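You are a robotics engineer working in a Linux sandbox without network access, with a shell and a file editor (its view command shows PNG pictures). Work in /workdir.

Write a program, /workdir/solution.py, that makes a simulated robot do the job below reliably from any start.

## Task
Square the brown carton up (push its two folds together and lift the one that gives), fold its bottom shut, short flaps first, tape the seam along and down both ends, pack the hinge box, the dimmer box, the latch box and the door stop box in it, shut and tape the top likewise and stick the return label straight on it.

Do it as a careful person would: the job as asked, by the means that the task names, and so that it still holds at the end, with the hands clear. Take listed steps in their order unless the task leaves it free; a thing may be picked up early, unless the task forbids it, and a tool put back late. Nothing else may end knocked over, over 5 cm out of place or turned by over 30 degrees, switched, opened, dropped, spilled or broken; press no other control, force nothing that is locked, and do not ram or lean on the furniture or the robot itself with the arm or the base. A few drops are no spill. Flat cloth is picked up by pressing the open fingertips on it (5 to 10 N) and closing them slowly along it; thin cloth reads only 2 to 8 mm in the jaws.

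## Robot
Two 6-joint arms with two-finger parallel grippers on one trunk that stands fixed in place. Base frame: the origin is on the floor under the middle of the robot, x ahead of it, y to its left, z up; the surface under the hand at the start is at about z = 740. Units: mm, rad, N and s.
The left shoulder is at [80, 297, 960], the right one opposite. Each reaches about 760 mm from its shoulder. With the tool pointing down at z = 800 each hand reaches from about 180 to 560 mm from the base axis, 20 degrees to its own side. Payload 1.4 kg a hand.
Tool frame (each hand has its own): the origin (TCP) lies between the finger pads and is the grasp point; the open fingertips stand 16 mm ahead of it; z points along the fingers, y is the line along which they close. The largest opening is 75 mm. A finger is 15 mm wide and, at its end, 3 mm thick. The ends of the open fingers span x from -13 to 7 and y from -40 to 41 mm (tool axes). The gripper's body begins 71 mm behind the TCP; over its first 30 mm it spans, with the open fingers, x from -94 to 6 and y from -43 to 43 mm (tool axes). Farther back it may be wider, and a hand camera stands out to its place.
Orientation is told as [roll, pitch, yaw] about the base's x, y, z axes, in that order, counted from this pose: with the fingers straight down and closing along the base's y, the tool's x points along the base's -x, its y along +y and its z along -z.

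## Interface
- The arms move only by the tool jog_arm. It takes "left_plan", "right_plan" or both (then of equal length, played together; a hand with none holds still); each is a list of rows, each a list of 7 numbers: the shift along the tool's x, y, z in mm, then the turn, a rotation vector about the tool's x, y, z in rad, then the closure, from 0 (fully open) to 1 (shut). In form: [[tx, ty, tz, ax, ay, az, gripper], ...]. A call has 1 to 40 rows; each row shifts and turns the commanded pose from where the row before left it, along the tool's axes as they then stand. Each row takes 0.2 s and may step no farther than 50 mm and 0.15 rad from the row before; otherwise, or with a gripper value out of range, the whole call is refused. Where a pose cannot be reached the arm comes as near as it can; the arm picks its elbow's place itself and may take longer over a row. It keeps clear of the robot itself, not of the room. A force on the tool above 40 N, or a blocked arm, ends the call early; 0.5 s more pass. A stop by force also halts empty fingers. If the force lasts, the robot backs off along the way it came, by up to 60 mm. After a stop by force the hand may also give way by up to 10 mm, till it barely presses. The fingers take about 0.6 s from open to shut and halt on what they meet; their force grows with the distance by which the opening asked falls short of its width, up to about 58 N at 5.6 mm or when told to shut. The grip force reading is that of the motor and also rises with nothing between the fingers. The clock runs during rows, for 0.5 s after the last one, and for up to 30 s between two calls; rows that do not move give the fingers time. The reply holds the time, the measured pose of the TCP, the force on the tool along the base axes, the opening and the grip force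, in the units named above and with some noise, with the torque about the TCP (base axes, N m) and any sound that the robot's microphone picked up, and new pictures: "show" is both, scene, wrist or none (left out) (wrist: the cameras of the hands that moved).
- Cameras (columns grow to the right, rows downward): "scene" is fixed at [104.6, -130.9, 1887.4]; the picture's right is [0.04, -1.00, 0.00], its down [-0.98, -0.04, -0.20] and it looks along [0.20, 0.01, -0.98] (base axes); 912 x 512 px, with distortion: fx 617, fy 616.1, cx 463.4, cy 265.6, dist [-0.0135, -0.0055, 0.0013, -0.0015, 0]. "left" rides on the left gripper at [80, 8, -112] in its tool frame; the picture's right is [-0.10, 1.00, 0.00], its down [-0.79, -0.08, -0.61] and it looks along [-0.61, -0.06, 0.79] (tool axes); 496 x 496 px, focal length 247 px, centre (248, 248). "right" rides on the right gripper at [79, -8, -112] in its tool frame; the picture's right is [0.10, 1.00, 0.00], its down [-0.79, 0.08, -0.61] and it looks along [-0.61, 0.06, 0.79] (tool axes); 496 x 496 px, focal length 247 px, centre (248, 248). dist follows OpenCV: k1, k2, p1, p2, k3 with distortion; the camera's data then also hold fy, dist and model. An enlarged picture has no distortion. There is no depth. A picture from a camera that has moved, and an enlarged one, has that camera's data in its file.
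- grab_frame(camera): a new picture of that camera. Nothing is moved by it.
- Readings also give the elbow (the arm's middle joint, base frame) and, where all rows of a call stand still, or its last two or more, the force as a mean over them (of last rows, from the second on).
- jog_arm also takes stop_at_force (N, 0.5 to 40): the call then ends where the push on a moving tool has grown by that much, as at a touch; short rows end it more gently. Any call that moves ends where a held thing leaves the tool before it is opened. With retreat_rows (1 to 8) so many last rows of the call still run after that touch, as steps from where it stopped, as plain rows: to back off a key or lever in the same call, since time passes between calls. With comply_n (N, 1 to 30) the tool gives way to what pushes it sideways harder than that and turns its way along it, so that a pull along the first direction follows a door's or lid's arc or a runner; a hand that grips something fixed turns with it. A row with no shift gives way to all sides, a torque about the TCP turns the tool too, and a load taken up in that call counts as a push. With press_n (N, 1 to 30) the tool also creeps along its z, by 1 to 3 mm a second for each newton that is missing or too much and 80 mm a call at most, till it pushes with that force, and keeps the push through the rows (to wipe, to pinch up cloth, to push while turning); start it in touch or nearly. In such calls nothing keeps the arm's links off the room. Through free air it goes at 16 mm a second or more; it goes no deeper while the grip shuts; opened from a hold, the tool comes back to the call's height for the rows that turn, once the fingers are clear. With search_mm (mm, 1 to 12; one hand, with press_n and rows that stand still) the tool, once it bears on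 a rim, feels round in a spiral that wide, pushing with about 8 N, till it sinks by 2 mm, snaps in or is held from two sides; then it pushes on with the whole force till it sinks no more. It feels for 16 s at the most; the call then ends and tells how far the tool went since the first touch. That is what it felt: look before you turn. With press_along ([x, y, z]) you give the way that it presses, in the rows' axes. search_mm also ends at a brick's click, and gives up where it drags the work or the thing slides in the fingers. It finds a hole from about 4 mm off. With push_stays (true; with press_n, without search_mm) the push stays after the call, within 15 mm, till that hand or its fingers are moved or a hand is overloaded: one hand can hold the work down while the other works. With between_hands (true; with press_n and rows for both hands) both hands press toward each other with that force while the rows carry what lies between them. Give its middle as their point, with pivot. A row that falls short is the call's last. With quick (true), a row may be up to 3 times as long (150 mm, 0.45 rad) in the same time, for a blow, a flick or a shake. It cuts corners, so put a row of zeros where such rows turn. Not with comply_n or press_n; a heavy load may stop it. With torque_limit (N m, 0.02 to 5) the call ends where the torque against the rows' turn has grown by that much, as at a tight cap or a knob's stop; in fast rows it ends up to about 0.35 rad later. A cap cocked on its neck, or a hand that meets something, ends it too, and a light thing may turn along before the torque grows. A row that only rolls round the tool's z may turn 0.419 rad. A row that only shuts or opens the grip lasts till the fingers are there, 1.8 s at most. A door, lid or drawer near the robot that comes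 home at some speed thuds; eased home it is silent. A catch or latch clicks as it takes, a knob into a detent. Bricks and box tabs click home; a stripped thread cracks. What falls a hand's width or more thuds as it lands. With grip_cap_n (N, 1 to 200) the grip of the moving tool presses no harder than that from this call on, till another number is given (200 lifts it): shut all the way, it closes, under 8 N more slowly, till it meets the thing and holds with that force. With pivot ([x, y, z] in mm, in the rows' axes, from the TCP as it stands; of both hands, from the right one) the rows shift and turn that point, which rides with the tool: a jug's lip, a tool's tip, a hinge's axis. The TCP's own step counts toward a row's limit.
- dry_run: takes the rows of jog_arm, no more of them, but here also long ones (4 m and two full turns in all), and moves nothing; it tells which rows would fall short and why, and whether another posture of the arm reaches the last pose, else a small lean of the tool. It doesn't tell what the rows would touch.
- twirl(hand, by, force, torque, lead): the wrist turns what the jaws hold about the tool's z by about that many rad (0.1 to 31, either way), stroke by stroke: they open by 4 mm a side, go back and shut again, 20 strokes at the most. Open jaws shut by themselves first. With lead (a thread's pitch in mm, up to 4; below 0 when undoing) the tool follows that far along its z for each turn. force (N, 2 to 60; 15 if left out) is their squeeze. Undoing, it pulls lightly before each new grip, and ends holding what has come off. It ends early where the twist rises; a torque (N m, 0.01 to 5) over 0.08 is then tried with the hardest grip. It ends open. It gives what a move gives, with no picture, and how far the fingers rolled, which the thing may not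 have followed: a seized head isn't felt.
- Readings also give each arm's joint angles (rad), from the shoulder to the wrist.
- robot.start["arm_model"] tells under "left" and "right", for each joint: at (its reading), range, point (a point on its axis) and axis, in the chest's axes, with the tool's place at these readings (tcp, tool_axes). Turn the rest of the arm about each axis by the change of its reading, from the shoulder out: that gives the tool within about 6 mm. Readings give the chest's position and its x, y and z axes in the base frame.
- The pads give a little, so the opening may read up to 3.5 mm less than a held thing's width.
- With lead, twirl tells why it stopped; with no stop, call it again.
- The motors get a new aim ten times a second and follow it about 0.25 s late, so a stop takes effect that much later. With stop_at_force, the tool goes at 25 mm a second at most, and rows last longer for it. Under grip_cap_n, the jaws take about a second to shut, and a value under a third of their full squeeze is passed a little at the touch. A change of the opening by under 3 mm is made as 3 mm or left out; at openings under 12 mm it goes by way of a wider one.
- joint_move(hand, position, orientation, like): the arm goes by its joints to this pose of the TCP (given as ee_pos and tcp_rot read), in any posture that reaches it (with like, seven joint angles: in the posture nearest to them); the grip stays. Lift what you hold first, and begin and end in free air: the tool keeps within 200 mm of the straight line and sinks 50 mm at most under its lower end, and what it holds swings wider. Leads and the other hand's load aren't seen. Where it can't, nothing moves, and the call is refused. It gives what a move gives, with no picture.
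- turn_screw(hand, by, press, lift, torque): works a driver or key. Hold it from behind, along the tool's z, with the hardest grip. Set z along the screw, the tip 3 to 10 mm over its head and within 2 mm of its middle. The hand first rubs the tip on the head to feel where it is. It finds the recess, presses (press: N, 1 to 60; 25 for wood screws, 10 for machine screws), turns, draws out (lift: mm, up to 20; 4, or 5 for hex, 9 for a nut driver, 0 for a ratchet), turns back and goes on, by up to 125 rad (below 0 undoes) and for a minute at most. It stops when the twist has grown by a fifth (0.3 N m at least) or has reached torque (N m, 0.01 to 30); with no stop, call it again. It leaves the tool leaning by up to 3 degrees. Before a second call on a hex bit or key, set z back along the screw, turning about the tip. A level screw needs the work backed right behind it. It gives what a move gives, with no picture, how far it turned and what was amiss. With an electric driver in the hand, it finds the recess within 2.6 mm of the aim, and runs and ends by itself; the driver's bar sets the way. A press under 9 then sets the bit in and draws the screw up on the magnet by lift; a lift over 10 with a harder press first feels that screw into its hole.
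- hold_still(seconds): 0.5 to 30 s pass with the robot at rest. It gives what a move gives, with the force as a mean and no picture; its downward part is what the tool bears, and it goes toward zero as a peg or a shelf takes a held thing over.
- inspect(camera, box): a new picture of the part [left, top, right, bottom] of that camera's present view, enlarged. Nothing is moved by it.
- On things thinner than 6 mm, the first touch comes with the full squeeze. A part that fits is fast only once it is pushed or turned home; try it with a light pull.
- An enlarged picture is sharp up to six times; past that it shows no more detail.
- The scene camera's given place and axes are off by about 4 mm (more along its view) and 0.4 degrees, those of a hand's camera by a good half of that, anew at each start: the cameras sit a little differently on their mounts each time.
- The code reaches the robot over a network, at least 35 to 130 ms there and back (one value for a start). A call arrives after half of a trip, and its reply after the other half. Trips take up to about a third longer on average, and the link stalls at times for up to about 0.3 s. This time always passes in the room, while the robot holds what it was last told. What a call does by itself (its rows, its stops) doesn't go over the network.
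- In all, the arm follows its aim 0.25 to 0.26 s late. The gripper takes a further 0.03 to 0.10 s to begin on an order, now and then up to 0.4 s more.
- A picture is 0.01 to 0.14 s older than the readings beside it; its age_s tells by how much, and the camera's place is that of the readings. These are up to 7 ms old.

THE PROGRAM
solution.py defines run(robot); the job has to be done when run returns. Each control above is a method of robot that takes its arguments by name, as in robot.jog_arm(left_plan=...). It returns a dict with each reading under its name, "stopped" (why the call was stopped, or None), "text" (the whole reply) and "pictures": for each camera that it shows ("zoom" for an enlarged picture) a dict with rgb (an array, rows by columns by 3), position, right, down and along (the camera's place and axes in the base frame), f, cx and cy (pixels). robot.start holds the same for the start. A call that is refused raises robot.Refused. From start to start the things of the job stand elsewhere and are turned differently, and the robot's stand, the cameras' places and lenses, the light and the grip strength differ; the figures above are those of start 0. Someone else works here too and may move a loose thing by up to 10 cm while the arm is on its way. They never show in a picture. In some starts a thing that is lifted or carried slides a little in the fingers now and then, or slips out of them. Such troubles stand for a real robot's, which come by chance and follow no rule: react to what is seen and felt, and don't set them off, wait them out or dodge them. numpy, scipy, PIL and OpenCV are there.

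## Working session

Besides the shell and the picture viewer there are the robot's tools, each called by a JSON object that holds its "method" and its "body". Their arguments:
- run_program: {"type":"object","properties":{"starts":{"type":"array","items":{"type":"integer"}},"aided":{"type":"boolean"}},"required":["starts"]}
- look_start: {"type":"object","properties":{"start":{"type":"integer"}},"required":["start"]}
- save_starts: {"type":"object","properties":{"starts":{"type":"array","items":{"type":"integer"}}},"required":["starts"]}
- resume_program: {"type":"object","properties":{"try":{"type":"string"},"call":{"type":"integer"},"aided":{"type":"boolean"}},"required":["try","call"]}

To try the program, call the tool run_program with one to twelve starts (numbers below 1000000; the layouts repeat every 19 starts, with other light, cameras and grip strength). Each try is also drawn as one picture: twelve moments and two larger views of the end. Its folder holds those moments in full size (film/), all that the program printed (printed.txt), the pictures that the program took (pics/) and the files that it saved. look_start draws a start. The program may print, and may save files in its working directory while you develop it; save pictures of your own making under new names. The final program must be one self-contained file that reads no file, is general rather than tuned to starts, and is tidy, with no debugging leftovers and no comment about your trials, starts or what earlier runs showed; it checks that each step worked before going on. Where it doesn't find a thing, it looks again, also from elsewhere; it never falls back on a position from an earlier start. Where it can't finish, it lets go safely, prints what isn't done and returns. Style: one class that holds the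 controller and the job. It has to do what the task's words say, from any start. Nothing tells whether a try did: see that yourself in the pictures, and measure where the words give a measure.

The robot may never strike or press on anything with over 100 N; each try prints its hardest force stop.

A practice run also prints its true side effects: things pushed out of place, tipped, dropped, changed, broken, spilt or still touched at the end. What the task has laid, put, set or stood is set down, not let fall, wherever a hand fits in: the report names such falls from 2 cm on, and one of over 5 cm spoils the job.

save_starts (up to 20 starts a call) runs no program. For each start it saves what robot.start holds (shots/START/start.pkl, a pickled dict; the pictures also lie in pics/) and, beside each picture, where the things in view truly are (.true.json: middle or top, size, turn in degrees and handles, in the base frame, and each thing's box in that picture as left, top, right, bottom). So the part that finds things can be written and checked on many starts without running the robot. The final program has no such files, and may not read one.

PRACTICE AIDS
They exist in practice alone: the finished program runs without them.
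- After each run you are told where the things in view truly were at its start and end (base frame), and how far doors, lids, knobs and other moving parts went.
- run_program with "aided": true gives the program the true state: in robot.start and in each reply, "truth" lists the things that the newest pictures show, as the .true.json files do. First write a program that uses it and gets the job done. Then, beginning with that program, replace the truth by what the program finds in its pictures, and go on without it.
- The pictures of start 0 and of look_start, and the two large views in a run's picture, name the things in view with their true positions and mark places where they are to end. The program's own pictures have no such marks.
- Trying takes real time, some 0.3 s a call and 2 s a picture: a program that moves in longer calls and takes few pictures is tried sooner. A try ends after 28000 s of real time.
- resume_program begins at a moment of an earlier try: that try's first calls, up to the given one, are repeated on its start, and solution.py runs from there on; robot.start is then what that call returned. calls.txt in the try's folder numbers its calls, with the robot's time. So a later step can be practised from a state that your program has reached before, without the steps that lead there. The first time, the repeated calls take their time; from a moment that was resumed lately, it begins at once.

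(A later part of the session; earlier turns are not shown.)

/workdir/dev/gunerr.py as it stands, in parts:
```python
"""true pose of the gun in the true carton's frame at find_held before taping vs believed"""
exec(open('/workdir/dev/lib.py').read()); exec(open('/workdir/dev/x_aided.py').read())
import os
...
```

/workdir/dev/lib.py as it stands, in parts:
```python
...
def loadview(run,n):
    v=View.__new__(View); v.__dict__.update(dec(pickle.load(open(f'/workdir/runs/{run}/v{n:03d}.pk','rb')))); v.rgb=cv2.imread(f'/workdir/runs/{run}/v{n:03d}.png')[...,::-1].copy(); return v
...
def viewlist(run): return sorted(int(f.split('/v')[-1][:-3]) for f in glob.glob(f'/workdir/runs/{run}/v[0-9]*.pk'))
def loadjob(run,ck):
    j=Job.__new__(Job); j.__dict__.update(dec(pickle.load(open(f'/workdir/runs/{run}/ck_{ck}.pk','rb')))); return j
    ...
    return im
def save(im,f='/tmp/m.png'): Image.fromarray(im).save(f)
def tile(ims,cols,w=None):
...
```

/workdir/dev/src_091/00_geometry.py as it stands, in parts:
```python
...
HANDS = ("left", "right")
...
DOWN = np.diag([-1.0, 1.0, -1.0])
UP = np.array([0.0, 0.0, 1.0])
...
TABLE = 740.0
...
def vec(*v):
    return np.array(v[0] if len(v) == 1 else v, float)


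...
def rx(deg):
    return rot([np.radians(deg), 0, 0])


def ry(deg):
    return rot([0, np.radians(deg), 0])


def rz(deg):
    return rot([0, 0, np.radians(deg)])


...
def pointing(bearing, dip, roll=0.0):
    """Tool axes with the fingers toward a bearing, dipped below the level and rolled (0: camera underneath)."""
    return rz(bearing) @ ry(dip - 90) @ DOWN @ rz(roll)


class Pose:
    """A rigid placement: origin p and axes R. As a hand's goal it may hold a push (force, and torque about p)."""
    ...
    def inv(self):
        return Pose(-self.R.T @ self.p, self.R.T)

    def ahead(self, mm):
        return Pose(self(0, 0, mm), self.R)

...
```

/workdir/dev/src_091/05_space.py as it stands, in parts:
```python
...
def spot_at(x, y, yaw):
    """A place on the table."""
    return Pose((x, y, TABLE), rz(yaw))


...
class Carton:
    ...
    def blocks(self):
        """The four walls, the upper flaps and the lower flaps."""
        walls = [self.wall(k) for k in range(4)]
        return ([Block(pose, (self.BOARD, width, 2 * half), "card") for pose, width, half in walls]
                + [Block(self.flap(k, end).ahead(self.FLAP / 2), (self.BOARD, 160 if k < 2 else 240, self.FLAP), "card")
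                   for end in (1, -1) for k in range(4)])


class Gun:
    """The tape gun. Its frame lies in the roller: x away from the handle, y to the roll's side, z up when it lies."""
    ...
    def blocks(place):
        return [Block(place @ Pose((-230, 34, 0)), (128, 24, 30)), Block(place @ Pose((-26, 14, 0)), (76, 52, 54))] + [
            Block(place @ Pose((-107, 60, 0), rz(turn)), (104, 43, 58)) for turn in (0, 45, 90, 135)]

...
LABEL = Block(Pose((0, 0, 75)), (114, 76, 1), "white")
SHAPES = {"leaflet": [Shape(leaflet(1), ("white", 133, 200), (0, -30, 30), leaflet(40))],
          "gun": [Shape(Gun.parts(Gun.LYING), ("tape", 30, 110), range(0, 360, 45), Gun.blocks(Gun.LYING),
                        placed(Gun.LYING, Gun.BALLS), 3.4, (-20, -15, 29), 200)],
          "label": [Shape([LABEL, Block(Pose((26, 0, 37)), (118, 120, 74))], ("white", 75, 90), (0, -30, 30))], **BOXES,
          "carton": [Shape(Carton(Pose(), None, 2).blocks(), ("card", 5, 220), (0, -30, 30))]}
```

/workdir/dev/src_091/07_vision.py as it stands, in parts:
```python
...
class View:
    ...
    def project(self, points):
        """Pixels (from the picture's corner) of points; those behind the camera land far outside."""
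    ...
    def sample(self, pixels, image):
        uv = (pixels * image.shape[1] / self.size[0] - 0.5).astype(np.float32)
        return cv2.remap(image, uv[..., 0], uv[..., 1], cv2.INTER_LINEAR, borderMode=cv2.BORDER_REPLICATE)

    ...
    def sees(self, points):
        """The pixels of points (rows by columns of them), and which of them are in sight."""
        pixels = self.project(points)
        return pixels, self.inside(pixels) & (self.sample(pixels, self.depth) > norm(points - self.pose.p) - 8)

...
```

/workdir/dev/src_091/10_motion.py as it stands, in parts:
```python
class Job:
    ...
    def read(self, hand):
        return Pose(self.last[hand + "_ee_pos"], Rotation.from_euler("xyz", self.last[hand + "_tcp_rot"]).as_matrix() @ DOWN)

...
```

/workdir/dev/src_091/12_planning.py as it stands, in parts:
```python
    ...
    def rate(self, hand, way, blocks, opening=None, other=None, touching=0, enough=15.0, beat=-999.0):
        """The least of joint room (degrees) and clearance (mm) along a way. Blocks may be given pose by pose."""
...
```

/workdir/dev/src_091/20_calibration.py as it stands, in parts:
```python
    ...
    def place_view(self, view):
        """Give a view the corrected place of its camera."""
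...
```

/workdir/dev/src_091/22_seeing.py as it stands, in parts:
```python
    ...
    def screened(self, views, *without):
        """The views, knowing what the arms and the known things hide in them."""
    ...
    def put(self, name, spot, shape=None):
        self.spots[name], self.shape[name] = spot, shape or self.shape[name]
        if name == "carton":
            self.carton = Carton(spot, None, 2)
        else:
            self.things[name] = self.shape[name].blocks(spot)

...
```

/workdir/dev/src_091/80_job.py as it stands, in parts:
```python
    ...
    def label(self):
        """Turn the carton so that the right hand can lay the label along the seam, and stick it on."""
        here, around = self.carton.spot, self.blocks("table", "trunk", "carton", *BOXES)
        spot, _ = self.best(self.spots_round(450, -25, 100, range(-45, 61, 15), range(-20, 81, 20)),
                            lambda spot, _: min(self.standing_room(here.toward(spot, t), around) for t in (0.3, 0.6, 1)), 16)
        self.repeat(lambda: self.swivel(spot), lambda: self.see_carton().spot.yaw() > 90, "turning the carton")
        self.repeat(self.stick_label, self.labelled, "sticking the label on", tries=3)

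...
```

{"method": "run_program", "body": {"starts": [49,51,52]}}

```text
start 49: the program ran to its end; ended at 1039 s after 795 calls; force stops 0; side effects: none; picture: runs/092_start49/film.png
truly, at the start (base frame, mm): brown carton middle [355.0, 154.0, 742.0], turned -82.0 degrees; hinge box middle [268.0, 425.0, 754.0], turned -90.0 degrees; brown carton inside top [311.0, 148.0, 828.0], turned -82.0 degrees; dimmer box middle [368.0, 435.0, 759.0], turned 92.0 degrees; latch box middle [503.0, 336.0, 756.0], turned -148.0 degrees; door stop box middle [623.0, 446.0, 757.0], turned 55.0 degrees; return label middle [434.0, -428.0, 815.0], turned -110.0 degrees; brown carton back bottom flap middle [287.0, -27.0, 752.0], turned to 0.0 degrees (shut 90.0, open 0.0); brown carton back wall middle [380.0, -14.0, 752.0], turned to 178.0 degrees (shut 90.0, open 0.0); brown carton front bottom flap middle [262.0, 141.0, 742.0], turned to 0.0 degrees (shut 90.0, open 0.0); brown carton left bottom flap middle [261.0, 176.0, 749.0], turned to 0.0 degrees (shut 90.0, open 0.0); brown carton left wall middle [350.0, 189.0, 749.0], turned to 2.0 degrees (shut 90.0, open 0.0); brown carton back top flap middle [472.0, 0.0, 752.0], turned to 0.0 degrees (shut 90.0, open 0.0); brown carton front top flap middle [448.0, 168.0, 742.0], turned to 0.0 degrees (shut 90.0, open 0.0); brown carton left top flap middle [439.0, 202.0, 749.0], turned to 0.0 degrees (shut 90.0, open 0.0); red tape gun middle [453.0, -259.0, 769.0], turned 9.0 degrees
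truly, at the end (base frame, mm): brown carton middle [444.0, 50.0, 792.0], turned 5.0 degrees; return label middle [459.0, -78.0, 845.0], turned -86.0 degrees; brown carton back top flap middle [456.0, -80.0, 843.0], turned to 90.2 degrees (shut 90.0, open 0.0); brown carton left top flap middle [373.0, -42.0, 839.0], turned to 89.9 degrees (shut 90.0, open 0.0); red tape gun middle [462.0, -259.0, 769.0], turned 9.0 degrees; brown carton back wall middle [460.0, -123.0, 792.0], turned to 90.8 degrees (shut 90.0, open 0.0); brown carton front top flap middle [447.0, 7.0, 843.0], turned to 90.2 degrees (shut 90.0, open 0.0); brown carton left wall middle [330.0, -46.0, 792.0], turned to 89.2 degrees (shut 90.0, open 0.0); label feeder middle [458.0, -437.0, 777.0], turned -110.0 degrees; brown carton right top flap middle [530.0, -30.0, 839.0], turned to 89.9 degrees (shut 90.0, open 0.0); brown carton right wall middle [573.0, -27.0, 792.0], turned to 89.2 degrees (shut 90.0, open 0.0)
truly, parts that move: brown carton back bottom flap turns from 90 (shut) to 0 (open) degrees: 0 at the start, -16.9 to 90.3 on the way, 90 at the end; brown carton back wall turns from 90 (shut) to 0 (open) degrees: 178 at the start, 45 to 178 on the way, 90.8 at the end; brown carton front bottom flap turns from 90 (shut) to 0 (open) degrees: 0 at the start, -24.7 to 90.3 on the way, 90 at the end; brown carton left bottom flap turns from 90 (shut) to 0 (open) degrees: 0 at the start, 0 to 141.8 on the way, 89.7 at the end; brown carton left wall turns from 90 (shut) to 0 (open) degrees: 2 at the start, 2 to 135 on the way, 89.2 at the end; brown carton back top flap turns from 90 (shut) to 0 (open) degrees: 0 at the start, -17.4 to 90.3 on the way, 90.2 at the end; brown carton front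 top flap turns from 90 (shut) to 0 (open) degrees: 0 at the start, -16.7 to 90.3 on the way, 90.2 at the end; brown carton left top flap turns from 90 (shut) to 0 (open) degrees: 0 at the start, -0.5 to 130.8 on the way, 89.9 at the end
The carton is packed, taped and labelled.

start 51: the program ran to its end; ended at 1135 s after 851 calls; force stops 0; side effects: none; picture: runs/092_start51/film.png
truly, at the start (base frame, mm): brown carton middle [424.0, 59.0, 742.0], turned -86.0 degrees; hinge box middle [300.0, 309.0, 754.0], turned 86.0 degrees; brown carton inside top [380.0, 56.0, 828.0], turned -86.0 degrees; dimmer box middle [612.0, 132.0, 759.0], turned 130.0 degrees; latch box middle [483.0, 252.0, 756.0], turned 34.0 degrees; door stop box middle [603.0, 367.0, 757.0], turned 108.0 degrees; return label middle [563.0, -457.0, 815.0], turned -86.0 degrees; brown carton back bottom flap middle [343.0, -118.0, 752.0], turned to 0.0 degrees (shut 90.0, open 0.0); brown carton right bottom flap middle [350.0, -152.0, 745.0], turned to -0.0 degrees (shut 90.0, open 0.0); brown carton front bottom flap middle [330.0, 52.0, 742.0], turned to 0.0 degrees (shut 90.0, open 0.0); brown carton left bottom flap middle [332.0, 87.0, 749.0], turned to 0.0 degrees (shut 90.0, open 0.0); brown carton back wall middle [437.0, -111.0, 752.0], turned to 178.0 degrees (shut 90.0, open 0.0); brown carton right wall middle [439.0, -146.0, 745.0], turned to 2.0 degrees (shut 90.0, open 0.0); brown carton left wall middle [421.0, 94.0, 749.0], turned to 2.0 degrees (shut 90.0, open 0.0); brown carton left top flap middle [511.0, 101.0, 749.0], turned to 0.0 degrees (shut 90.0, open 0.0); brown carton back top flap middle [530.0, -104.0, 752.0], turned to 0.0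 degrees (shut 90.0, open 0.0)
truly, at the end (base frame, mm): brown carton middle [445.0, 66.0, 792.0], turned 8.0 degrees; dimmer box middle [397.0, 10.0, 766.0], turned 7.0 degrees; return label middle [464.0, -64.0, 846.0], turned -81.0 degrees; brown carton left top flap middle [380.0, -30.0, 839.0], turned to 90.0 degrees (shut 90.0, open 0.0); brown carton back top flap middle [466.0, -63.0, 843.0], turned to 90.2 degrees (shut 90.0, open 0.0); brown carton left wall middle [338.0, -37.0, 792.0], turned to 89.0 degrees (shut 90.0, open 0.0); brown carton back wall middle [471.0, -106.0, 792.0], turned to 91.0 degrees (shut 90.0, open 0.0); brown carton front top flap middle [451.0, 23.0, 843.0], turned to 90.2 degrees (shut 90.0, open 0.0); red tape gun middle [474.0, -330.0, 769.0], turned 6.0 degrees; brown carton right top flap middle [536.0, -10.0, 839.0], turned to 90.0 degrees (shut 90.0, open 0.0)
truly, parts that move: brown carton back bottom flap turns from 90 (shut) to 0 (open) degrees: 0 at the start, -16 to 90.3 on the way, 90 at the end; brown carton right bottom flap turns from 90 (shut) to 0 (open) degrees: -0 at the start, -0.2 to 132 on the way, 89.7 at the end; brown carton front bottom flap turns from 90 (shut) to 0 (open) degrees: 0 at the start, -25.3 to 90.3 on the way, 90 at the end; brown carton left bottom flap turns from 90 (shut) to 0 (open) degrees: 0 at the start, 0 to 136.7 on the way, 89.7 at the end; brown carton back wall turns from 90 (shut) to 0 (open) degrees: 178 at the start, 45 to 178 on the way, 91 at the end; brown carton right wall turns from 90 (shut) to 0 (open) degrees: 2 at the start, 2 to 135 on the way, 89 at the end; brown carton left wall turns from 90 (shut) to 0 (open) degrees: 2 at the start, 2 to 135 on the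 way, 89 at the end; brown carton left top flap turns from 90 (shut) to 0 (open) degrees: 0 at the start, -0.7 to 125.4 on the way, 90 at the end
The carton is packed, taped and labelled.

start 52: the program ran to its end; ended at 1035 s after 782 calls; force stops 0; side effects: none; picture: runs/092_start52/film.png
truly, at the start (base frame, mm): brown carton middle [443.0, 131.0, 742.0], turned -82.0 degrees; hinge box middle [277.0, 312.0, 754.0], turned -115.0 degrees; brown carton inside top [399.0, 124.0, 828.0], turned -82.0 degrees; dimmer box middle [262.0, 446.0, 759.0], turned 176.0 degrees; latch box middle [388.0, 374.0, 756.0], turned 89.0 degrees; door stop box middle [537.0, 406.0, 757.0], turned 36.0 degrees; return label middle [380.0, -447.0, 815.0], turned -71.0 degrees; brown carton back bottom flap middle [375.0, -51.0, 752.0], turned to 0.0 degrees (shut 90.0, open 0.0); brown carton right bottom flap middle [384.0, -85.0, 745.0], turned to -0.0 degrees (shut 90.0, open 0.0); brown carton front bottom flap middle [350.0, 117.0, 742.0], turned to 0.0 degrees (shut 90.0, open 0.0); brown carton back wall middle [468.0, -37.0, 752.0], turned to 178.0 degrees (shut 90.0, open 0.0); brown carton left bottom flap middle [349.0, 152.0, 749.0], turned to 0.0 degrees (shut 90.0, open 0.0); brown carton right wall middle [473.0, -72.0, 745.0], turned to 2.0 degrees (shut 90.0, open 0.0); brown carton left wall middle [438.0, 166.0, 749.0], turned to 2.0 degrees (shut 90.0, open 0.0); red tape gun middle [402.0, -263.0, 769.0], turned -3.0 degrees; brown carton back top flap middle [561.0, -23.0, 752.0], turned to 0.0 degrees (shut 90.0, open 0.0)
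truly, at the end (base frame, mm): brown carton middle [440.0, 78.0, 792.0], turned 8.0 degrees; return label middle [458.0, -53.0, 845.0], turned -81.0 degrees; brown carton left top flap middle [376.0, -19.0, 839.0], turned to 90.0 degrees (shut 90.0, open 0.0); brown carton back top flap middle [461.0, -51.0, 843.0], turned to 90.2 degrees (shut 90.0, open 0.0); brown carton back wall middle [467.0, -93.0, 792.0], turned to 90.8 degrees (shut 90.0, open 0.0); brown carton left wall middle [333.0, -26.0, 792.0], turned to 89.2 degrees (shut 90.0, open 0.0); brown carton front top flap middle [446.0, 35.0, 843.0], turned to 90.2 degrees (shut 90.0, open 0.0); red tape gun middle [407.0, -262.0, 769.0], turned -3.0 degrees; brown carton right top flap middle [531.0, 3.0, 839.0], turned to 90.0 degrees (shut 90.0, open 0.0); brown carton left bottom flap middle [376.0, -19.0, 745.0], turned to 89.7 degrees (shut 90.0, open 0.0); brown carton right wall middle [574.0, 10.0, 792.0], turned to 89.2 degrees (shut 90.0, open 0.0); label feeder middle [405.0, -439.0, 777.0], turned -71.0 degrees; leaflet middle [704.0, 7.0, 873.0], turned -83.0 degrees
truly, parts that move: brown carton back bottom flap turns from 90 (shut) to 0 (open) degrees: 0 at the start, -16.4 to 90.3 on the way, 90 at the end; brown carton right bottom flap turns from 90 (shut) to 0 (open) degrees: -0 at the start, -0.6 to 126.9 on the way, 89.7 at the end; brown carton front bottom flap turns from 90 (shut) to 0 (open) degrees: 0 at the start, -25.2 to 90.3 on the way, 90 at the end; brown carton back wall turns from 90 (shut) to 0 (open) degrees: 178 at the start, 45 to 178 on the way, 90.8 at the end; brown carton left bottom flap turns from 90 (shut) to 0 (open) degrees: 0 at the start, -0.1 to 141.9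 on the way, 89.7 at the end; brown carton right wall turns from 90 (shut) to 0 (open) degrees: 2 at the start, 2 to 135 on the way, 89.2 at the end; brown carton left wall turns from 90 (shut) to 0 (open) degrees: 2 at the start, 2 to 135 on the way, 89.2 at the end; brown carton back top flap turns from 90 (shut) to 0 (open) degrees: 0 at the start, -17.2 to 90.3 on the way, 90.2 at the end
The carton is packed, taped and labelled.
```

```bash
cd /workdir && cp solution.py dev/banked_092.py && ls runs/092_start51/film && python3 -c "
import cv2; print(cv2.imread('runs/092_start51/film.png').shape)"
```

```text
00_0s.png
01_64s.png
02_98s.png
03_139s.png
04_198s.png
05_278s.png
06_386s.png
07_528s.png
08_726s.png
09_848s.png
10_995s.png
11_1135s.png
(1000, 1280, 3)
```

View /workdir/runs/092_start51/film.png

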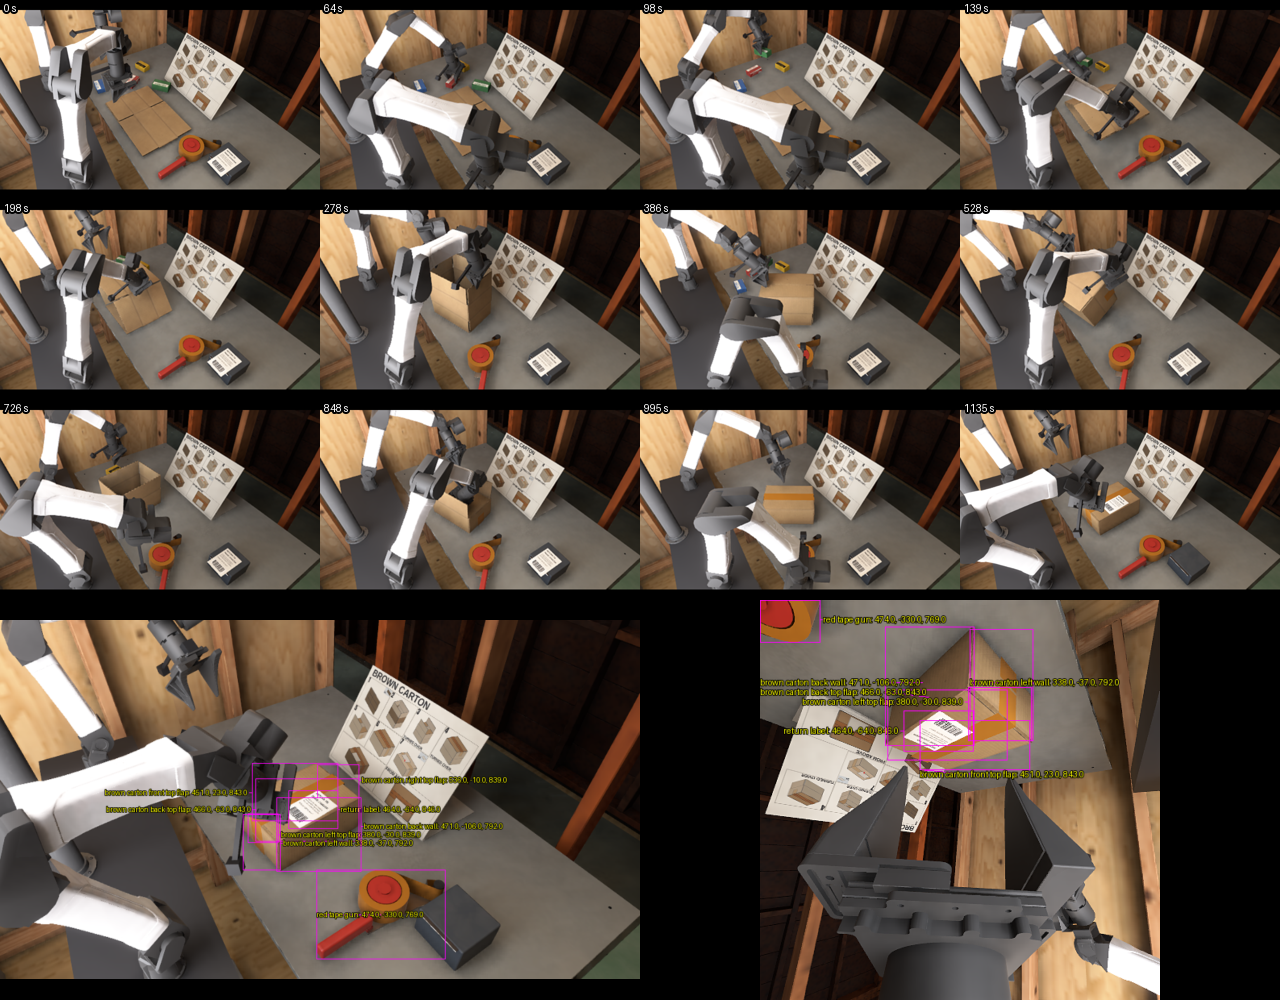

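```bash
cd /workdir && cat src/60_packing.py src/70_label.py; grep -n "LIMITS =" -A2 src/00_geometry.py
```

```text
    # ---- the boxes

    def grasps(self, name, tilts=(-32, -40, -25), shifts=(0, -8, 8), leans=(0,)):
        """Poses of the tool across a box, from its spot: by default those with which the hand fits into the carton."""
        length, _, height = self.shape[name].looks[0].size
        return [Pose(R=rz(turn)) @ Pose((shift, 0, max(20.5, height - 10) + abs(lean) / 4), rx(lean) @ pointing(0, 90 + tilt))
                for lean, shift, tilt, turn in product(leans, shifts, tilts, (0, 180)) if abs(shift) < length / 2 - 13]

    def best_grasp(self, name, spot, grasps):
        blocks, opening = self.blocks("table", name), self.shape[name].width + 14
        return self.best(grasps, lambda grasp, beat: self.rate("left", [spot @ grasp + up * UP for up in (0, 30, 65)], blocks, opening,
                                                               beat=max(beat, -3)), 5)

    def rake(self, name):
        """Draw a box that is out of reach nearer, with the fingertips over its far edge."""
        box = self.things[name][0]
        outward = unit((box.pose.p - SHOULDER) * (1, 1, 0))
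        across = box.pose.R[:, 1] * np.sign(box.pose.R[:, 1] @ outward)
        edge = box.pose.p + across * box.size[1] / 2 + UP * box.size[2] / 2

        def way(over, dip, roll):
            R = pointing(heading(outward + across), dip, roll)
            hook = Pose(edge + R[:, 2] * (over - 16) + UP * 6 / cos(dip), R)
            return [hook + 25 * UP, hook, hook - 100 * unit(outward + across)]

        above, hook, drawn = way(*self.choose("left", way, product((16, 10), (55, 45, 38, 32), (0, 45, -45, 90, -90)), self.blocks(name), 0,
                                              touching=30, enough=4, what="the " + name))
        self.travel("left", above, 0)
        self.go("left", [hook, hook.pushing(-2 * UP), drawn.pushing(-2 * UP - outward), drawn + 40 * UP], speed=45)
        self.put(name, self.spots[name] + (drawn.p - hook.p))

    def shift_box(self, name):
        """Move a box out of the carton's way, to a place from where it can be packed."""
        grasp, room = self.best_grasp(name, self.spots[name],
                                      self.grasps(name, (-15, -30, 0, -42, 15, -52, 30), (0, 12, -12, 21, -21, 28, -28), (0, 14, -14)))
        if room < 1:
            return self.rake(name)
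        balls, blocks, packing = self.shape[name].balls, self.blocks("table", name) + self.zone, self.grasps(name, shifts=(0,))

        def rating(place, beat):
            worst = min((distance(placed(place, balls), blocks) - 20) / 3, self.on_table(place.p) - 30)
            for grasps in ([grasp], packing):
                if worst > max(beat, 0):
                    worst = min(worst, self.best_grasp(name, place, grasps)[1])
            return worst

        turn = heading(grasp.R[:, 1]) - 90
        places = [Pose(SHOULDER + rz(azimuth) @ vec(radius, 0, 0), rz(azimuth - turn + skew)) for skew, radius, azimuth in
                  product((0, 40, -40, 80, -80), (380, 350, 410, 320, 440, 290, 470, 500, 530), sorted(range(-20, 61, 4), key=lambda a: abs(a - 15)))]
        place, room = self.best(places, rating, 5)
        self.note("shift", name, place.p, place.yaw(), room)
        self.need(room > 0, "there is no free place for the %s" % name)
        if self.take("left", name, grasp):
            self.set_down("left", place)
            self.find(name)

    def in_carton(self, point):
        carton = self.carton
        return bool(carton and carton.height == Carton.ON_BOTTOM and (abs(carton.pose.inv()(point)) < Carton.HALF)[:2].all())

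    def far_end(self):
        """The end of the carton away from the left shoulder: only there has the hand room to set a box down."""
        return -np.sign(self.carton.spot.inv()(SHOULDER)[1])

    def way_in(self):
        """The way of the held box down between the flaps, to a corner at the far end."""
        name, carton, end, hold = self.carried["left"], self.carton, self.far_end(), self.hold["left"]
        length, width, _ = self.shape[name].looks[0].size
        blocks = carton.blocks()[:8] + self.blocks("table", "carton")

        def way(pitch, inner, gap, lean, side):
            R = ry(-side * lean) @ rx(end * pitch) @ rz(90 + 90 * end - heading(hold.R[:, 1]))
            place = Pose((side * (width / 2 + gap), end * (length / 2 + inner), 2 * Carton.BOARD + (width * sin(lean) + length * abs(sin(pitch))) / 2), R)
            return [carton.spot @ (place + (-side * inward, 0, up)) for inward, up in ((20, 200), (14, 130), (2, 50), (0, 14), (0, 0))]

        def rating(option, beat):
            places = way(*option)[::-1]
            room = distance(placed(places[0], self.shape[name].balls), blocks) - 7
            return room if room <= beat else min(room, self.rate("left", [p @ hold for p in places], blocks, width + 3, beat=beat))

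        option, room = self.best(product((0, 7, -7, 14, -14), (8, 13, 4), (12, 17, 7, 2), (6, 11, 0), (1, -1)), rating, 5)
        self.note("way", name, option, room)
        self.need(room > -7, "there is no room for the %s in the carton" % name)
        return way(*option)

    def loose(self):
        """The boxes that are not packed, the nearest first."""
        return sorted((name for name in BOXES if not self.in_carton(self.spots[name].p)), key=lambda name: norm(self.spots[name].p - SHOULDER))

    def packed(self):
        return [name for name in BOXES if name not in self.loose()]

    def put_carton(self, carton):
        """Note where the carton is, with the boxes in it."""
        for name in self.packed():
            self.put(name, carton.spot @ self.carton.spot.inv() @ self.spots[name])
        self.carton = carton

    def look_in(self):
        """See from above how the boxes lie in the carton."""
        def over(dip):
            return [self.carton.spot @ tip_at((-10, 0, 220), pointing(90 * self.far_end(), dip))]

        self.travel("left", *over(*self.choose("left", over, product((85, 78, 70, 60)), self.blocks(), 75, enough=3, what="a look")), 75)
        views = self.views_of(self.carton.pose.p, 260)
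        self.find_carton(views)
        for name in self.packed():
            if not self.search(name, views, self.spots[name].p, 0):
                with suppress(Failed):  # a box that is seen nowhere else lies hidden behind a wall
                    self.find(name)

    def turn_carton(self, spot):
        self.take_ends(spot, ["left"])
        self.let_go("left")
        self.look_in()

    def pack_next(self):
        """Take the next step of packing: two boxes go in at one end, then the carton is turned for the other two."""
        self.find_carton()
        if sum(self.carton.spot.inv()(self.spots[name].p)[1] * self.far_end() > 0 for name in self.packed()) > 1:
            return self.turn_carton(self.pack_spots[int(self.far_end() < 0)])
        for name in self.loose():
            grasp, room = self.best_grasp(name, self.spots[name], self.grasps(name))
            if room > 0:
                if self.take("left", name, grasp):
                    self.set_down("left")
                    self.look_in()
                return
        self.shift_box(self.loose()[0])

    # ---- the label

    @staticmethod
    def hanging(place, bend):
        """The label, from where it is pinched: flat in its first third, and bending down from there."""
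        parts, edge = [], place @ Pose((-5, 0, 0))
        for turn in (0, bend, bend / 4):
            edge = edge @ Pose(R=ry(turn)) @ Pose((38, 0, 0))
            parts.append(Block(edge @ Pose((-19, 0, 0)), (38, 76, 0.6), "white"))
        return parts

    def label_place(self):
        """The middle of the near flap."""
        return self.carton.pose @ Pose((-43, 0, Carton.HALF[2]), rz(-90))

    def swivel(self, spot):
        """Turn the shut carton to the left, with a push on each long wall."""
        stages, ways = [self.carton.moved(self.carton.spot.toward(spot, t)) for t in np.linspace(0, 1, 7)], {}
        for k, hand in enumerate(HANDS, 2):
            def way(lean):
                walls = [(stages[0], 22, 85), (stages[0], 22, 25), *[(c, 3, 25) for c in stages], (stages[-1], 22, 25), (stages[-1], 22, 85)]
                return [tip_at(c.wall(k)[0](gap, 85, up), self.astride(hand, c.wall(k)[0], lean)) for c, gap, up in walls]

            ways[hand] = way(*self.choose(hand, way, product((20, 32, 8, 44, -5)), self.blocks("carton", *BOXES), 0, enough=8, what="a turn"))
        self.approach_carton(**{h: (ways[h][0], 0) for h in HANDS})
        self.move(**ways, speed=50, spin=20)
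        self.put_carton(stages[-1])

    def stick_label(self):
        """Take the label by its free end, lay it on the near flap from the other end on, and press it down with the left hand."""
        top, blocks = self.label_place(), self.blocks("label") + self.things["label"][1:]

        def picking(hold, dip):
            label = self.spots["label"] @ LABEL.pose
            astride = label @ Pose((-36 - dip / 9, 0, -3), ry(dip)) @ Pose((-16, 0, 0)) @ hold
            pinch = label @ Pose((-21, 0, 0), ry(dip)) @ Pose((-34, 0, 0)) @ hold  # the free end is bent up from where it sticks
            return [astride.ahead(-38), astride, pinch, pinch + label.R @ vec(-25, 0, 65)]

        def laying(hold, dip):
            heights = (95, 66, 52, 38, 25, 33 * sin(dip))
            return [top @ Pose((57 - np.sqrt(108 ** 2 - min(up, 60) ** 2), 0, up), ry(dip)) @ hold for up in heights]

        def pressing(bearing, dip, roll, x=36, up=3):
            return tip_at(top(x, 0, up), pointing(bearing, dip, roll))

        def plan(roll, bearing):
            hold = Pose(R=pointing(bearing, 0, roll))
            found = [self.best(dips, lambda dip, beat: self.rate("right", way(hold, dip), blocks, 24, touching=45, beat=beat), 5)
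                     for way, dips in ((picking, (20, 26, 32, 40, 48, 56)), (laying, (20, 26, 32, 40)))]
            other, around = self.balls("right", laying(hold, found[1][0])[-1], 24), self.blocks("carton")
            found.append(self.best(product((-50, -20, -80, 10), (50, 65, 38), (0, 90, -90)),
                                   lambda style, beat: self.rate("left", [pressing(*style), pressing(*style, 50, 60)], around, 0, other, beat=beat), 8))
            return hold, *zip(*found)

        plans = (plan(*option) for option in product((90, -90), (0, 12, -12, 24, -24)))
        (hold, (steep, dip, style), rooms), room = self.best(plans, lambda plan, _: min(plan[2]), 5)
        self.note("label", steep, dip, style, rooms)
        self.need(room > -3, "the hands have no room for the label")
        before = picking(hold, steep)[0], max(24, 0.68 * steep)
        self.travel("right", *before)
        self.need(self.find("label") < 12, "the label was moved")
        self.travel("right", *before)
        _, astride, pinch, lifted = picking(hold, steep)
        trim = self.settle(within=1.5, right=astride)["right"]
        self.play({"right": [(astride.toward(pinch, t) + trim, 1 - (1 - t) * before[1] / 75) for t in np.linspace(0, 1, 7)]})
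        self.jaws("right", 0, grip_cap_n=200)
        self.go("right", lifted, speed=40)
        self.note("lifted")
        self.need(self.width("right") > 0.05, "the label was missed")
        self.watch("left", top(0, 0, 70), facing=unit(UP + top.R[:, 0]))
        self.held["right"] = placed(hold.inv(), chain((30, 0, 0, 30), (80, 0, -15, 38), 3))
        self.travel("right", laying(hold, dip)[0] + 25 * UP, speed=150)
        self.settle(within=1.5, right=laying(hold, dip)[0])
        tool, views = self.at("right"), self.screened(self.views_of(top(0, 0, 70), 130))
        x, score = fit(views, lambda x: self.hanging(tool @ hold.inv() @ Pose((*x[:2], 0), rz(x[2])), x[3]), [(2, 0, 0, 14)],
                       (7, 5, 6, 12), 16)
        self.note("hanging", x, score * 100)
        self.held["right"] = None
        x *= score > 0.35
        way = laying(Pose((*x[:2], 0), rz(x[2])).inv() @ hold, dip)
        trim = self.settle(within=1.2, right=way[0])["right"]
        self.travel("left", pressing(*style, 75, 70), 0)
        for pose in way[1:]:
            self.go("right", pose + trim, speed=30, rest=1)
            self.note("lay")
        self.go("left", pressing(*style, 36, 15), speed=60)
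        self.dab(pressing(*style))
        self.jaws("right", 10)
        self.note("opened")
        back = top.R @ vec(-45, 0, 3)
        self.go("right", [way[-1] + back, way[-1] + back + 60 * UP], speed=40)
        self.note("away")
        self.watch("right", top.p)
        for x in (0, -38):
            self.go("left", [self.aim("left").ahead(0) + 22 * UP, pressing(*style, x, 25)], speed=60)
            self.dab(pressing(*style, x))
        self.go("left", [self.aim("left").ahead(0), self.raised("left", 50)], speed=60)

    def dab(self, pose):
        self.go("left", [pose, pose.pushing(-9 * UP, pose(0, 0, 16))], speed=50, rest=4)
        self.note("dab")

    def labelled(self):
        """Whether the label is seen lying straight on the carton."""
        self.see_carton()
        top = self.label_place()
        x, score = fit(self.screened(self.views_of(top.p, 150)), lambda x: [Block(top @ Pose((*x[:2], 0.5), rz(x[2])), LABEL.size, "white")],
                       [(0, 0, 0)], (20, 20, 15))
        self.note("labelled", x, score * 100)
        if score > 0.4 and abs(x[2]) > 8:
            print("The label lies %.0f degrees askew." % abs(x[2]))
        return score > 0.4
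17:LIMITS = np.array([[-2.58309, 3.01942], [-1.53589, 2.05949], [0.03491, 3.05433],
18-                   [-1.53589, 1.53589], [0.03491, 3.10669], [-2.05949, 2.05949]])
19-STIFFNESS = np.array([80.0, 80.0, 80.0, 10.5, 10.5, 10.0])  # N m / rad
```

```bash
cd /workdir && cat src/40_turning.py; grep -n "def survey" -A32 src/20_calibration.py
```

```text
    # ---- turning the carton

    def stand_up(self, spot, height):
        """Take the lying carton by the near flap of its roof and rock it over its far edge onto its far end."""
        carton = self.carton
        foot = vec(-Carton.HALF[0], 0, -height)
        reach = vec(Carton.WIDTH * (sin(carton.square) - 0.5), 0, Carton.LONG + 68) - foot
        poise = np.degrees(np.arctan2(reach[2], reach[0]))
        start = Pose(carton.flap(2)(0, 0, 68), carton.spot.R)
        end = spot @ Pose((foot[0], -Carton.WIDTH / 2 * cos(carton.square), 0))

        def pose(turn, roll, dip, steep, tilt):
            rise = ry(tilt - 90) @ reach
            place = start.toward(end @ Pose((max(rise[0], 0), 0, 0)), np.clip((tilt - 15) / (poise - 15), 0, 1))
            R = place.R @ ry(np.clip(tilt + 8, dip, steep)) @ pointing(turn, 0, roll)
            bearing = np.interp(tilt, (poise - 22, poise - 10, poise - 3, poise + 2, 80, 90), (0, -11, -11, 8, 8, 0))
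            return Pose(np.r_[place.p[:2], TABLE + rise[2] - bearing if tilt else start.p[2]], R).ahead(-7)

        def way(*option):
            return [pose(*option, 0).ahead(-45)] + [pose(*option, t) for t in (0, 25, 42, poise, 75, 90)]

        hand, loose = "right", max(poise + 6, 58)
        options = [(turn, roll, dip, steep) for dip, steep, turn, roll in product((24, 30, 36), (60, 52), (0, 15, -15, 30), (90, -90))]
        option = self.choose(hand, way, options, self.blocks("carton"), 34, enough=8, least=-4, what="standing the carton up")
        self.approach_carton(**{hand: (way(*option)[0], 40)})
        standing = Carton(spot, height, carton.square, carton.upper, carton.lower)
        self.guesses = [standing]
        self.go(hand, pose(*option, 0), speed=60, rest=1)
        self.pinch(hand)
        self.go(hand, [pose(*option, t) for t in np.linspace(5, loose, 12)], speed=80)
        self.note("poised")
        self.go(hand, [pose(*option, t) for t in np.linspace(loose, 80, 4)], speed=70, grip=1 - 15 / 75)
        self.go(hand, [pose(*option, t) for t in (85, 90)], speed=50, grip=1 - 24 / 75, rest=2)
        self.go(hand, [pose(*option, 90), pose(*option[:3], 48, 90).ahead(-20) + 28 * UP], speed=60, grip=0.4)
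        self.carton, self.guesses = standing, [carton]

    def topple(self, spot):
        """Lift the carton by its near upper corners between two fingertips, so that it swings over, and lay it on its far wall."""
        point = vec(-62, 0, 27)
        reach = point - (Carton.HALF[0], 0, -Carton.ON_FLAPS)
        arc = [spot @ Pose(ry(tilt) @ reach - (Carton.ON_FLAPS, 0, 0)) for tilt in (50, 58, 66, 74, 81, 87, 90)]
        first = self.carton.pose @ Pose(point)
        high = Pose(np.r_[first.p[:2], arc[0].p[2] + 10], first.R)

        def goal(hand, cant, lean, axle, gap=0.0, force=0.0, weight=0.0):
            side = SIDE[hand]
            R = axle.R @ rx(-side * cant) @ ry(-lean) @ DOWN
            self.point[hand] = vec(np.clip(lean, -7, 7), side * 37.5, 16)
            touch = axle(0, side * (Carton.HALF[1] + gap), 0)
            return Pose(touch - R @ self.point[hand], R).pushing(axle.R @ vec(0, -side * force, weight / 2), touch)

        def style(hand, leans, *places):
            return vec(self.choose(hand, lambda *o: [goal(hand, *o, *place) for place in places], product((42, 52), leans),
                                   self.blocks("carton"), 75, enough=10, what="the carton's ends"))

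        styles = {h: (style(h, (25, 10, 40, -10, 55, 70), (first + 45 * UP, 15), (first,), (high,)),
                      style(h, (25, 10, -10), (arc[0] + 10 * UP,), (arc[-1],))) for h in HANDS}

        def both(t, *place):
            return {h: goal(h, *(1 - t) * styles[h][0] + t * styles[h][1], *place) for h in HANDS}

        self.approach_carton(**{h: (pose, 75) for h, pose in both(0, first + 45 * UP, 15).items()})
        lying = Carton(spot, None, 90, self.carton.lower[[0, 1, 3, 2]], self.carton.upper[[0, 1, 3, 2]])
        self.guesses = [lying, lying.moved(spot.toward(self.carton.spot, 0.7))]
        self.settle(within=1.5, **both(0, first, 10))
        for force in (0, 4, 9):
            self.firm(**both(0, first, -1, force), free={"left": first.R[:, 1]}, cap=4)
            self.note("clamp", force)
        self.on_track("left", "right")
        for t, axle in ([(0, first.toward(high, t)) for t in (0.2, 0.45, 0.7, 1)]
                        + [(t, high.toward(arc[0] + 10 * UP, t)) for t in np.linspace(0, 1, 7)[1:]] + [(1, axle) for axle in arc]):
            weight = np.interp(axle.p[2], (arc[0].p[2] - 5, high.p[2]), (1.3, 2.5))
            self.firm(**both(t, axle, -1, 9, weight), free={"left": axle.R[:, 1]}, cap=4)
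            self.note("topple", axle.p[2])
            self.on_track("left", "right", within=25)
        self.ease()
        self.move(**{h: [both(1, arc[-1], 18)[h], both(1, arc[-1] + 50 * UP, 18)[h]] for h in HANDS}, speed=60)
        self.carton, self.guesses = lying, [self.carton]
114:    def survey(self):
115-        """Look over the table from several postures with both hands, and calibrate on those pictures."""
116-        postures = [((230, 430, 1030), (0, -25, 0)), ((400, 400, 940), (-55, -35, 10)), ((330, 170, 1060), (25, -35, -20)),
117-                    ((400, 150, 910), (65, -5, 0)), ((210, 190, 960), (-25, -25, 25)), ((340, 330, 1010), (15, -10, -30)),
118-                    ((250, 500, 990), (-20, -10, 0))]
119-        views = []
120-        self.move(**{h: Pose(np.maximum(self.aim(h).p, (-999, -999, 980)), self.aim(h).R) for h in HANDS}, grip=1.0)
121-        for (x, y, z), (yaw, pitch, roll) in postures:
122-            goals = {h: Pose((x, s * y, z), rz(s * yaw) @ rx(s * roll) @ ry(pitch) @ DOWN) for h, s in SIDE.items()}
123-            self.move(**goals, joints=True, speed=220, spin=40, rest=2)
124-            views += [self.look(h) for h in HANDS]
125-        views.append(self.look("scene"))
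126-        count, share = self.calibrate(views)
127-        self.place_view(self.scene)
128-        if count < 500 or share < 0.4:
129-            raise Failed("the cameras could not be calibrated")
130-        return views
131-
```

```bash
cd /workdir && cat > /tmp/q.py <<'EOF'
exec(open('dev/lib.py').read())
T={}
for f in sorted(glob.glob('/workdir/runs/088_start37/t0*.pk')):
    for t in pickle.load(open(f,'rb')) or []: T[t['name']]=t
for n,t in T.items():
    if 'size' in t and 'centre' in t: print(n,t['centre'],t.get('yaw'))
s=loadjob('088_start37','cal')
V=[loadview('088_start37',n) for n in viewlist('088_start37')]
xs,ys=np.arange(1000,-400,-2),np.arange(500,-1000,-2)
G=np.stack(np.meshgrid(xs,ys,TABLE,indexing='ij'),-1)[:,:,0]
st=[]
for v in V:
    s.place_view(v); v.balls=None; s.screened([v]); px,seen=v.sees(G[::4,::4]); px=v.project(G)
    seen=cv2.resize(seen.astype(np.uint8),G.shape[1::-1],interpolation=0)>0
    im=v.sample(px,v.rgb).astype(np.float32); im[~seen]=np.nan; st.append(im)
im=np.nan_to_num(np.nanmedian(st,0)).astype(np.uint8)
im=np.clip(im*1.4,0,255).astype(np.uint8)
for x in range(-200,1000,200): cv2.line(im,(0,(1000-x)//2),(750,(1000-x)//2),(0,255,255),1); cv2.putText(im,str(x),(2,(1000-x)//2),0,.4,(255,255,0))
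for y in range(-800,500,200): cv2.line(im,((500-y)//2,0),((500-y)//2,700),(0,255,255),1); cv2.putText(im,str(y),((500-y)//2,12),0,.4,(255,255,0))
cv2.imwrite('/tmp/m.png',im[...,::-1])
EOF
python3 -W ignore /tmp/q.py
```

```text
hinge box [347.0, 65.0, 754.0] -134.0
dimmer box [461.0, -278.0, 759.0] -146.0
latch box [417.0, 6.0, 756.0] -101.0
door stop box [578.0, -145.0, 757.0] 43.0
return label [-12.0, -621.0, 815.0] -133.0
leaflet [475.0, -476.0, 873.0] -133.0
red tape gun [21.0, -468.0, 769.0] -41.0
label feeder [7.0, -639.0, 777.0] -133.0
brown carton [276.0, -171.0, 742.0] -133.0Traceback (most recent call last):
  File "/tmp/q.py", line 7, in <module>
    s=loadjob('088_start37','cal')
  File "<string>", line 8, in loadjob
FileNotFoundError: [Errno 2] No such file or directory: '/workdir/runs/088_start37/ck_cal.pk'
```

View /tmp/m.png

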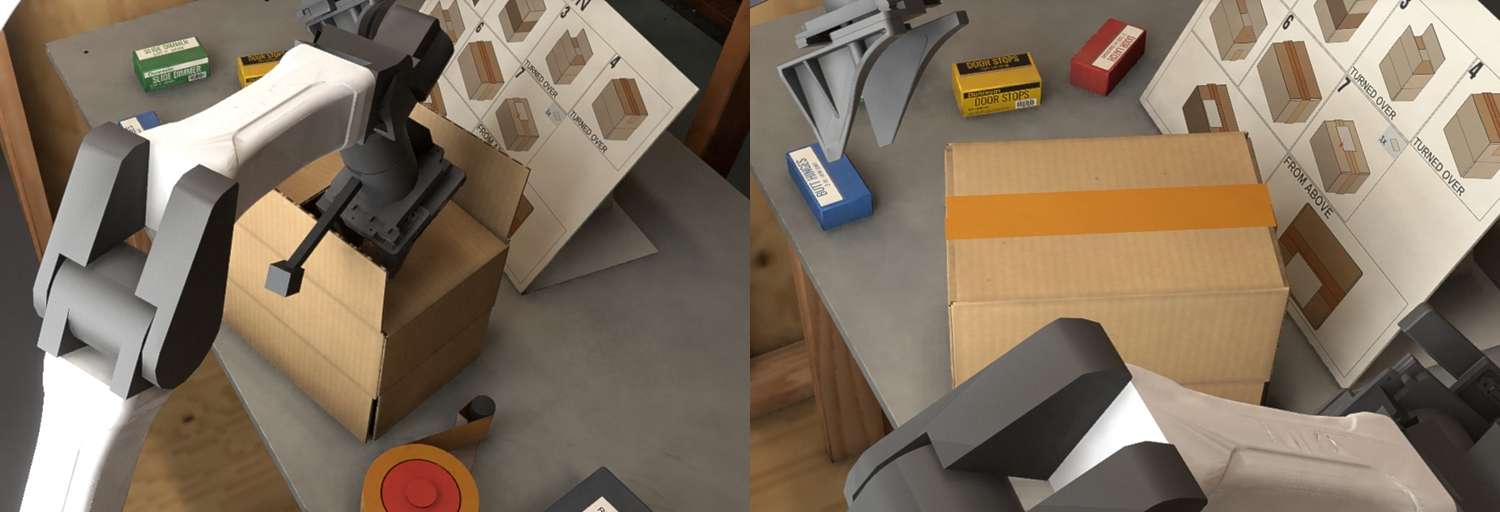

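```bash
cd /workdir && python3 - <<'EOF'
s=open('/tmp/q.py').read()
s=s.replace("s=loadjob('088_start37','cal')","s=loadjob('088_start36','cal'); s.things={}; s.carton=None; s.offset={h:np.zeros(6) for h in HANDS}").replace("viewlist('088_start37')]","viewlist('088_start37') if n>23]").replace("s.place_view(v); ","").replace("    if 'size' in t and 'centre' in t: print(n,t['centre'],t.get('yaw'))","    pass")
open('/tmp/q.py','w').write(s)
EOF
python3 -W ignore /tmp/q.py && echo ok
```

```text
ok
```

View /tmp/m.png

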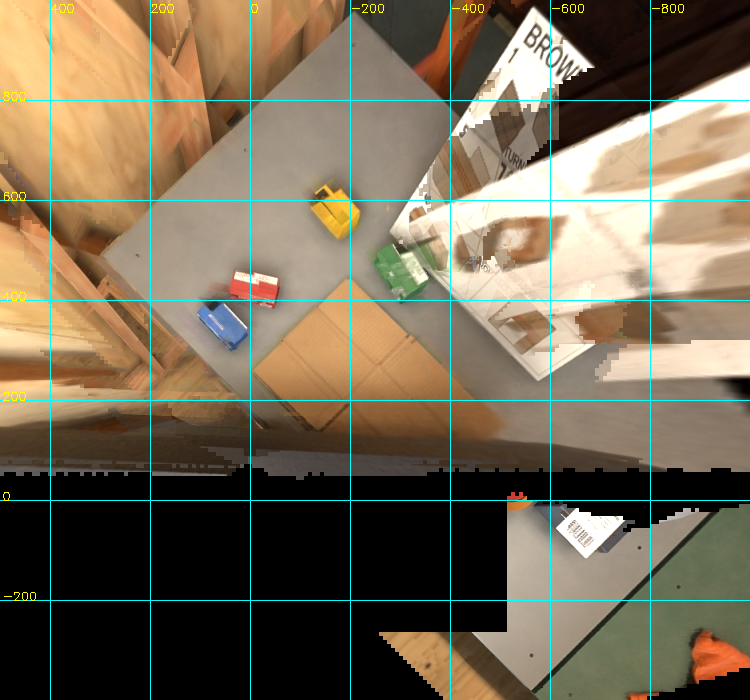

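```bash
cd /workdir && sed -n '/^def pointing/,/^class/p;/^def inverse/,/^def jac/p' src/00_geometry.py | head -60; cat > /tmp/q.py <<'EOF'
exec(open('dev/lib.py').read())
s=loadjob('088_start36','cal'); s.things={}; s.carton=None; s.offset={h:np.zeros(6) for h in HANDS}; s.spots={}
s.put('gun',Pose((21,-468,769),rz(-41))@Pose((141,-44,0))@Gun.LYING.inv(),SHAPES['gun'][0]); s.put('label',spot_at(-12,-621,-43),SHAPES['label'][0]); s.put('leaflet',spot_at(475,-476,-43),SHAPES['leaflet'][0])
g=s.spots['gun']; print(g.p)
R=[]
for x,turn,pitch,lean in product((-180,-205,-240),(0,180),range(-60,61,10),range(-50,51,10)):
    p=g@Gun.LYING@Pose((x,34,-3),rx(lean)@ry(pitch)@rz(turn)@DOWN)
    r=s.rate('right',[p,p+40*UP],s.blocks('gun')+s.things['gun'][1:],50,None,30,beat=-20); R.append((round(r),x,turn,pitch,lean))
print(sorted(R)[::-1][:8], sorted(r for r in R if r[4]==0)[::-1][:3])
R=[]
for roll,bearing,dip in product((90,-90),range(-72,73,12),(20,26,32,40,48,56,64)):
    hold=Pose(R=pointing(bearing,0,roll)); label=s.spots['label']@LABEL.pose
    astride = label @ Pose((-36 - dip / 9, 0, -3), ry(dip)) @ Pose((-16, 0, 0)) @ hold
    pinch = label @ Pose((-21, 0, 0), ry(dip)) @ Pose((-34, 0, 0)) @ hold
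    r=s.rate('right',[astride.ahead(-38), astride, pinch, pinch + label.R @ vec(-25, 0, 65)],s.blocks('label','gun')+s.things['label'][1:],24,None,45,beat=-60); R.append((round(r),roll,bearing,dip))
print(sorted(R)[::-1][:14])
EOF
python3 /tmp/q.py
```

```text
def pointing(bearing, dip, roll=0.0):
    """Tool axes with the fingers toward a bearing, dipped below the level and rolled (0: camera underneath)."""
    return rz(bearing) @ ry(dip - 90) @ DOWN @ rz(roll)


class Pose:
def inverse(hand, pose):
    """Joint angles for a tool pose, and the least room to a limit in degrees (below 0: out of reach)."""
    s = SIDE[hand]
    d = pose(-44, 0, -166.25) - vec(60, 300 * s, 960)
    azimuth = np.arctan2(d[1], d[0])
    local = rot([0, 0, -azimuth]) @ pose.R
    pitch = np.arctan2(-local[2, 2], local[0, 2])
    pitch += 2 * np.pi * (pitch < -2.0)
    lean = np.arcsin(np.clip(local[1, 2], -1, 1))
    u, v = np.hypot(d[0], d[1]) - 20 - 74 * np.cos(pitch), d[2] + 74 * np.sin(pitch)
    upper, fore, span = 264.0, np.hypot(245, 60), np.hypot(u, v)
    bend = np.arccos(np.clip((span ** 2 - upper ** 2 - fore ** 2) / (2 * upper * fore), -1, 1))
    shoulder = np.arctan2(u, v) - np.arctan2(fore * np.sin(bend), upper + fore * np.cos(bend))
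    elbow = bend + np.arctan2(60, 245)
    rest = (rot([0, pitch - np.pi / 2, 0]) @ rot([lean, 0, 0]) @ DOWN).T @ local
    q = vec(-s * azimuth, shoulder, elbow, pitch - shoulder - elbow + np.pi / 2, np.pi / 2 + s * lean,
            -s * np.arctan2(rest[1, 0], rest[0, 0]))
    room = np.degrees(np.minimum(q - LIMITS[:, 0], LIMITS[:, 1] - q)).min()
    return q, min(room, upper + fore - span)


def jacobian(hand, q):
[  58.7 -479.5  740. ]
[(1, -180, 0, -40, 40), (0, -180, 180, 30, 30), (0, -180, 0, -30, 50), (0, -180, 0, -40, 50), (0, -205, 0, 0, 40), (0, -205, 0, -30, 50), (0, -240, 0, 10, 40), (-1, -180, 0, -50, 50)] [(-17, -180, 180, 40, 0), (-20, -180, 180, -60, 0), (-20, -205, 180, -40, 0)]
[(15, 90, 12, 64), (15, 90, 12, 56), (15, 90, 0, 64), (15, 90, 0, 56), (15, 90, -12, 64), (15, 90, -12, 56), (15, 90, -24, 64), (13, 90, 12, 48), (11, 90, 0, 48), (10, 90, 12, 40), (10, 90, -12, 48), (9, 90, -24, 56), (9, 90, -36, 64), (8, 90, 12, 32)]
```

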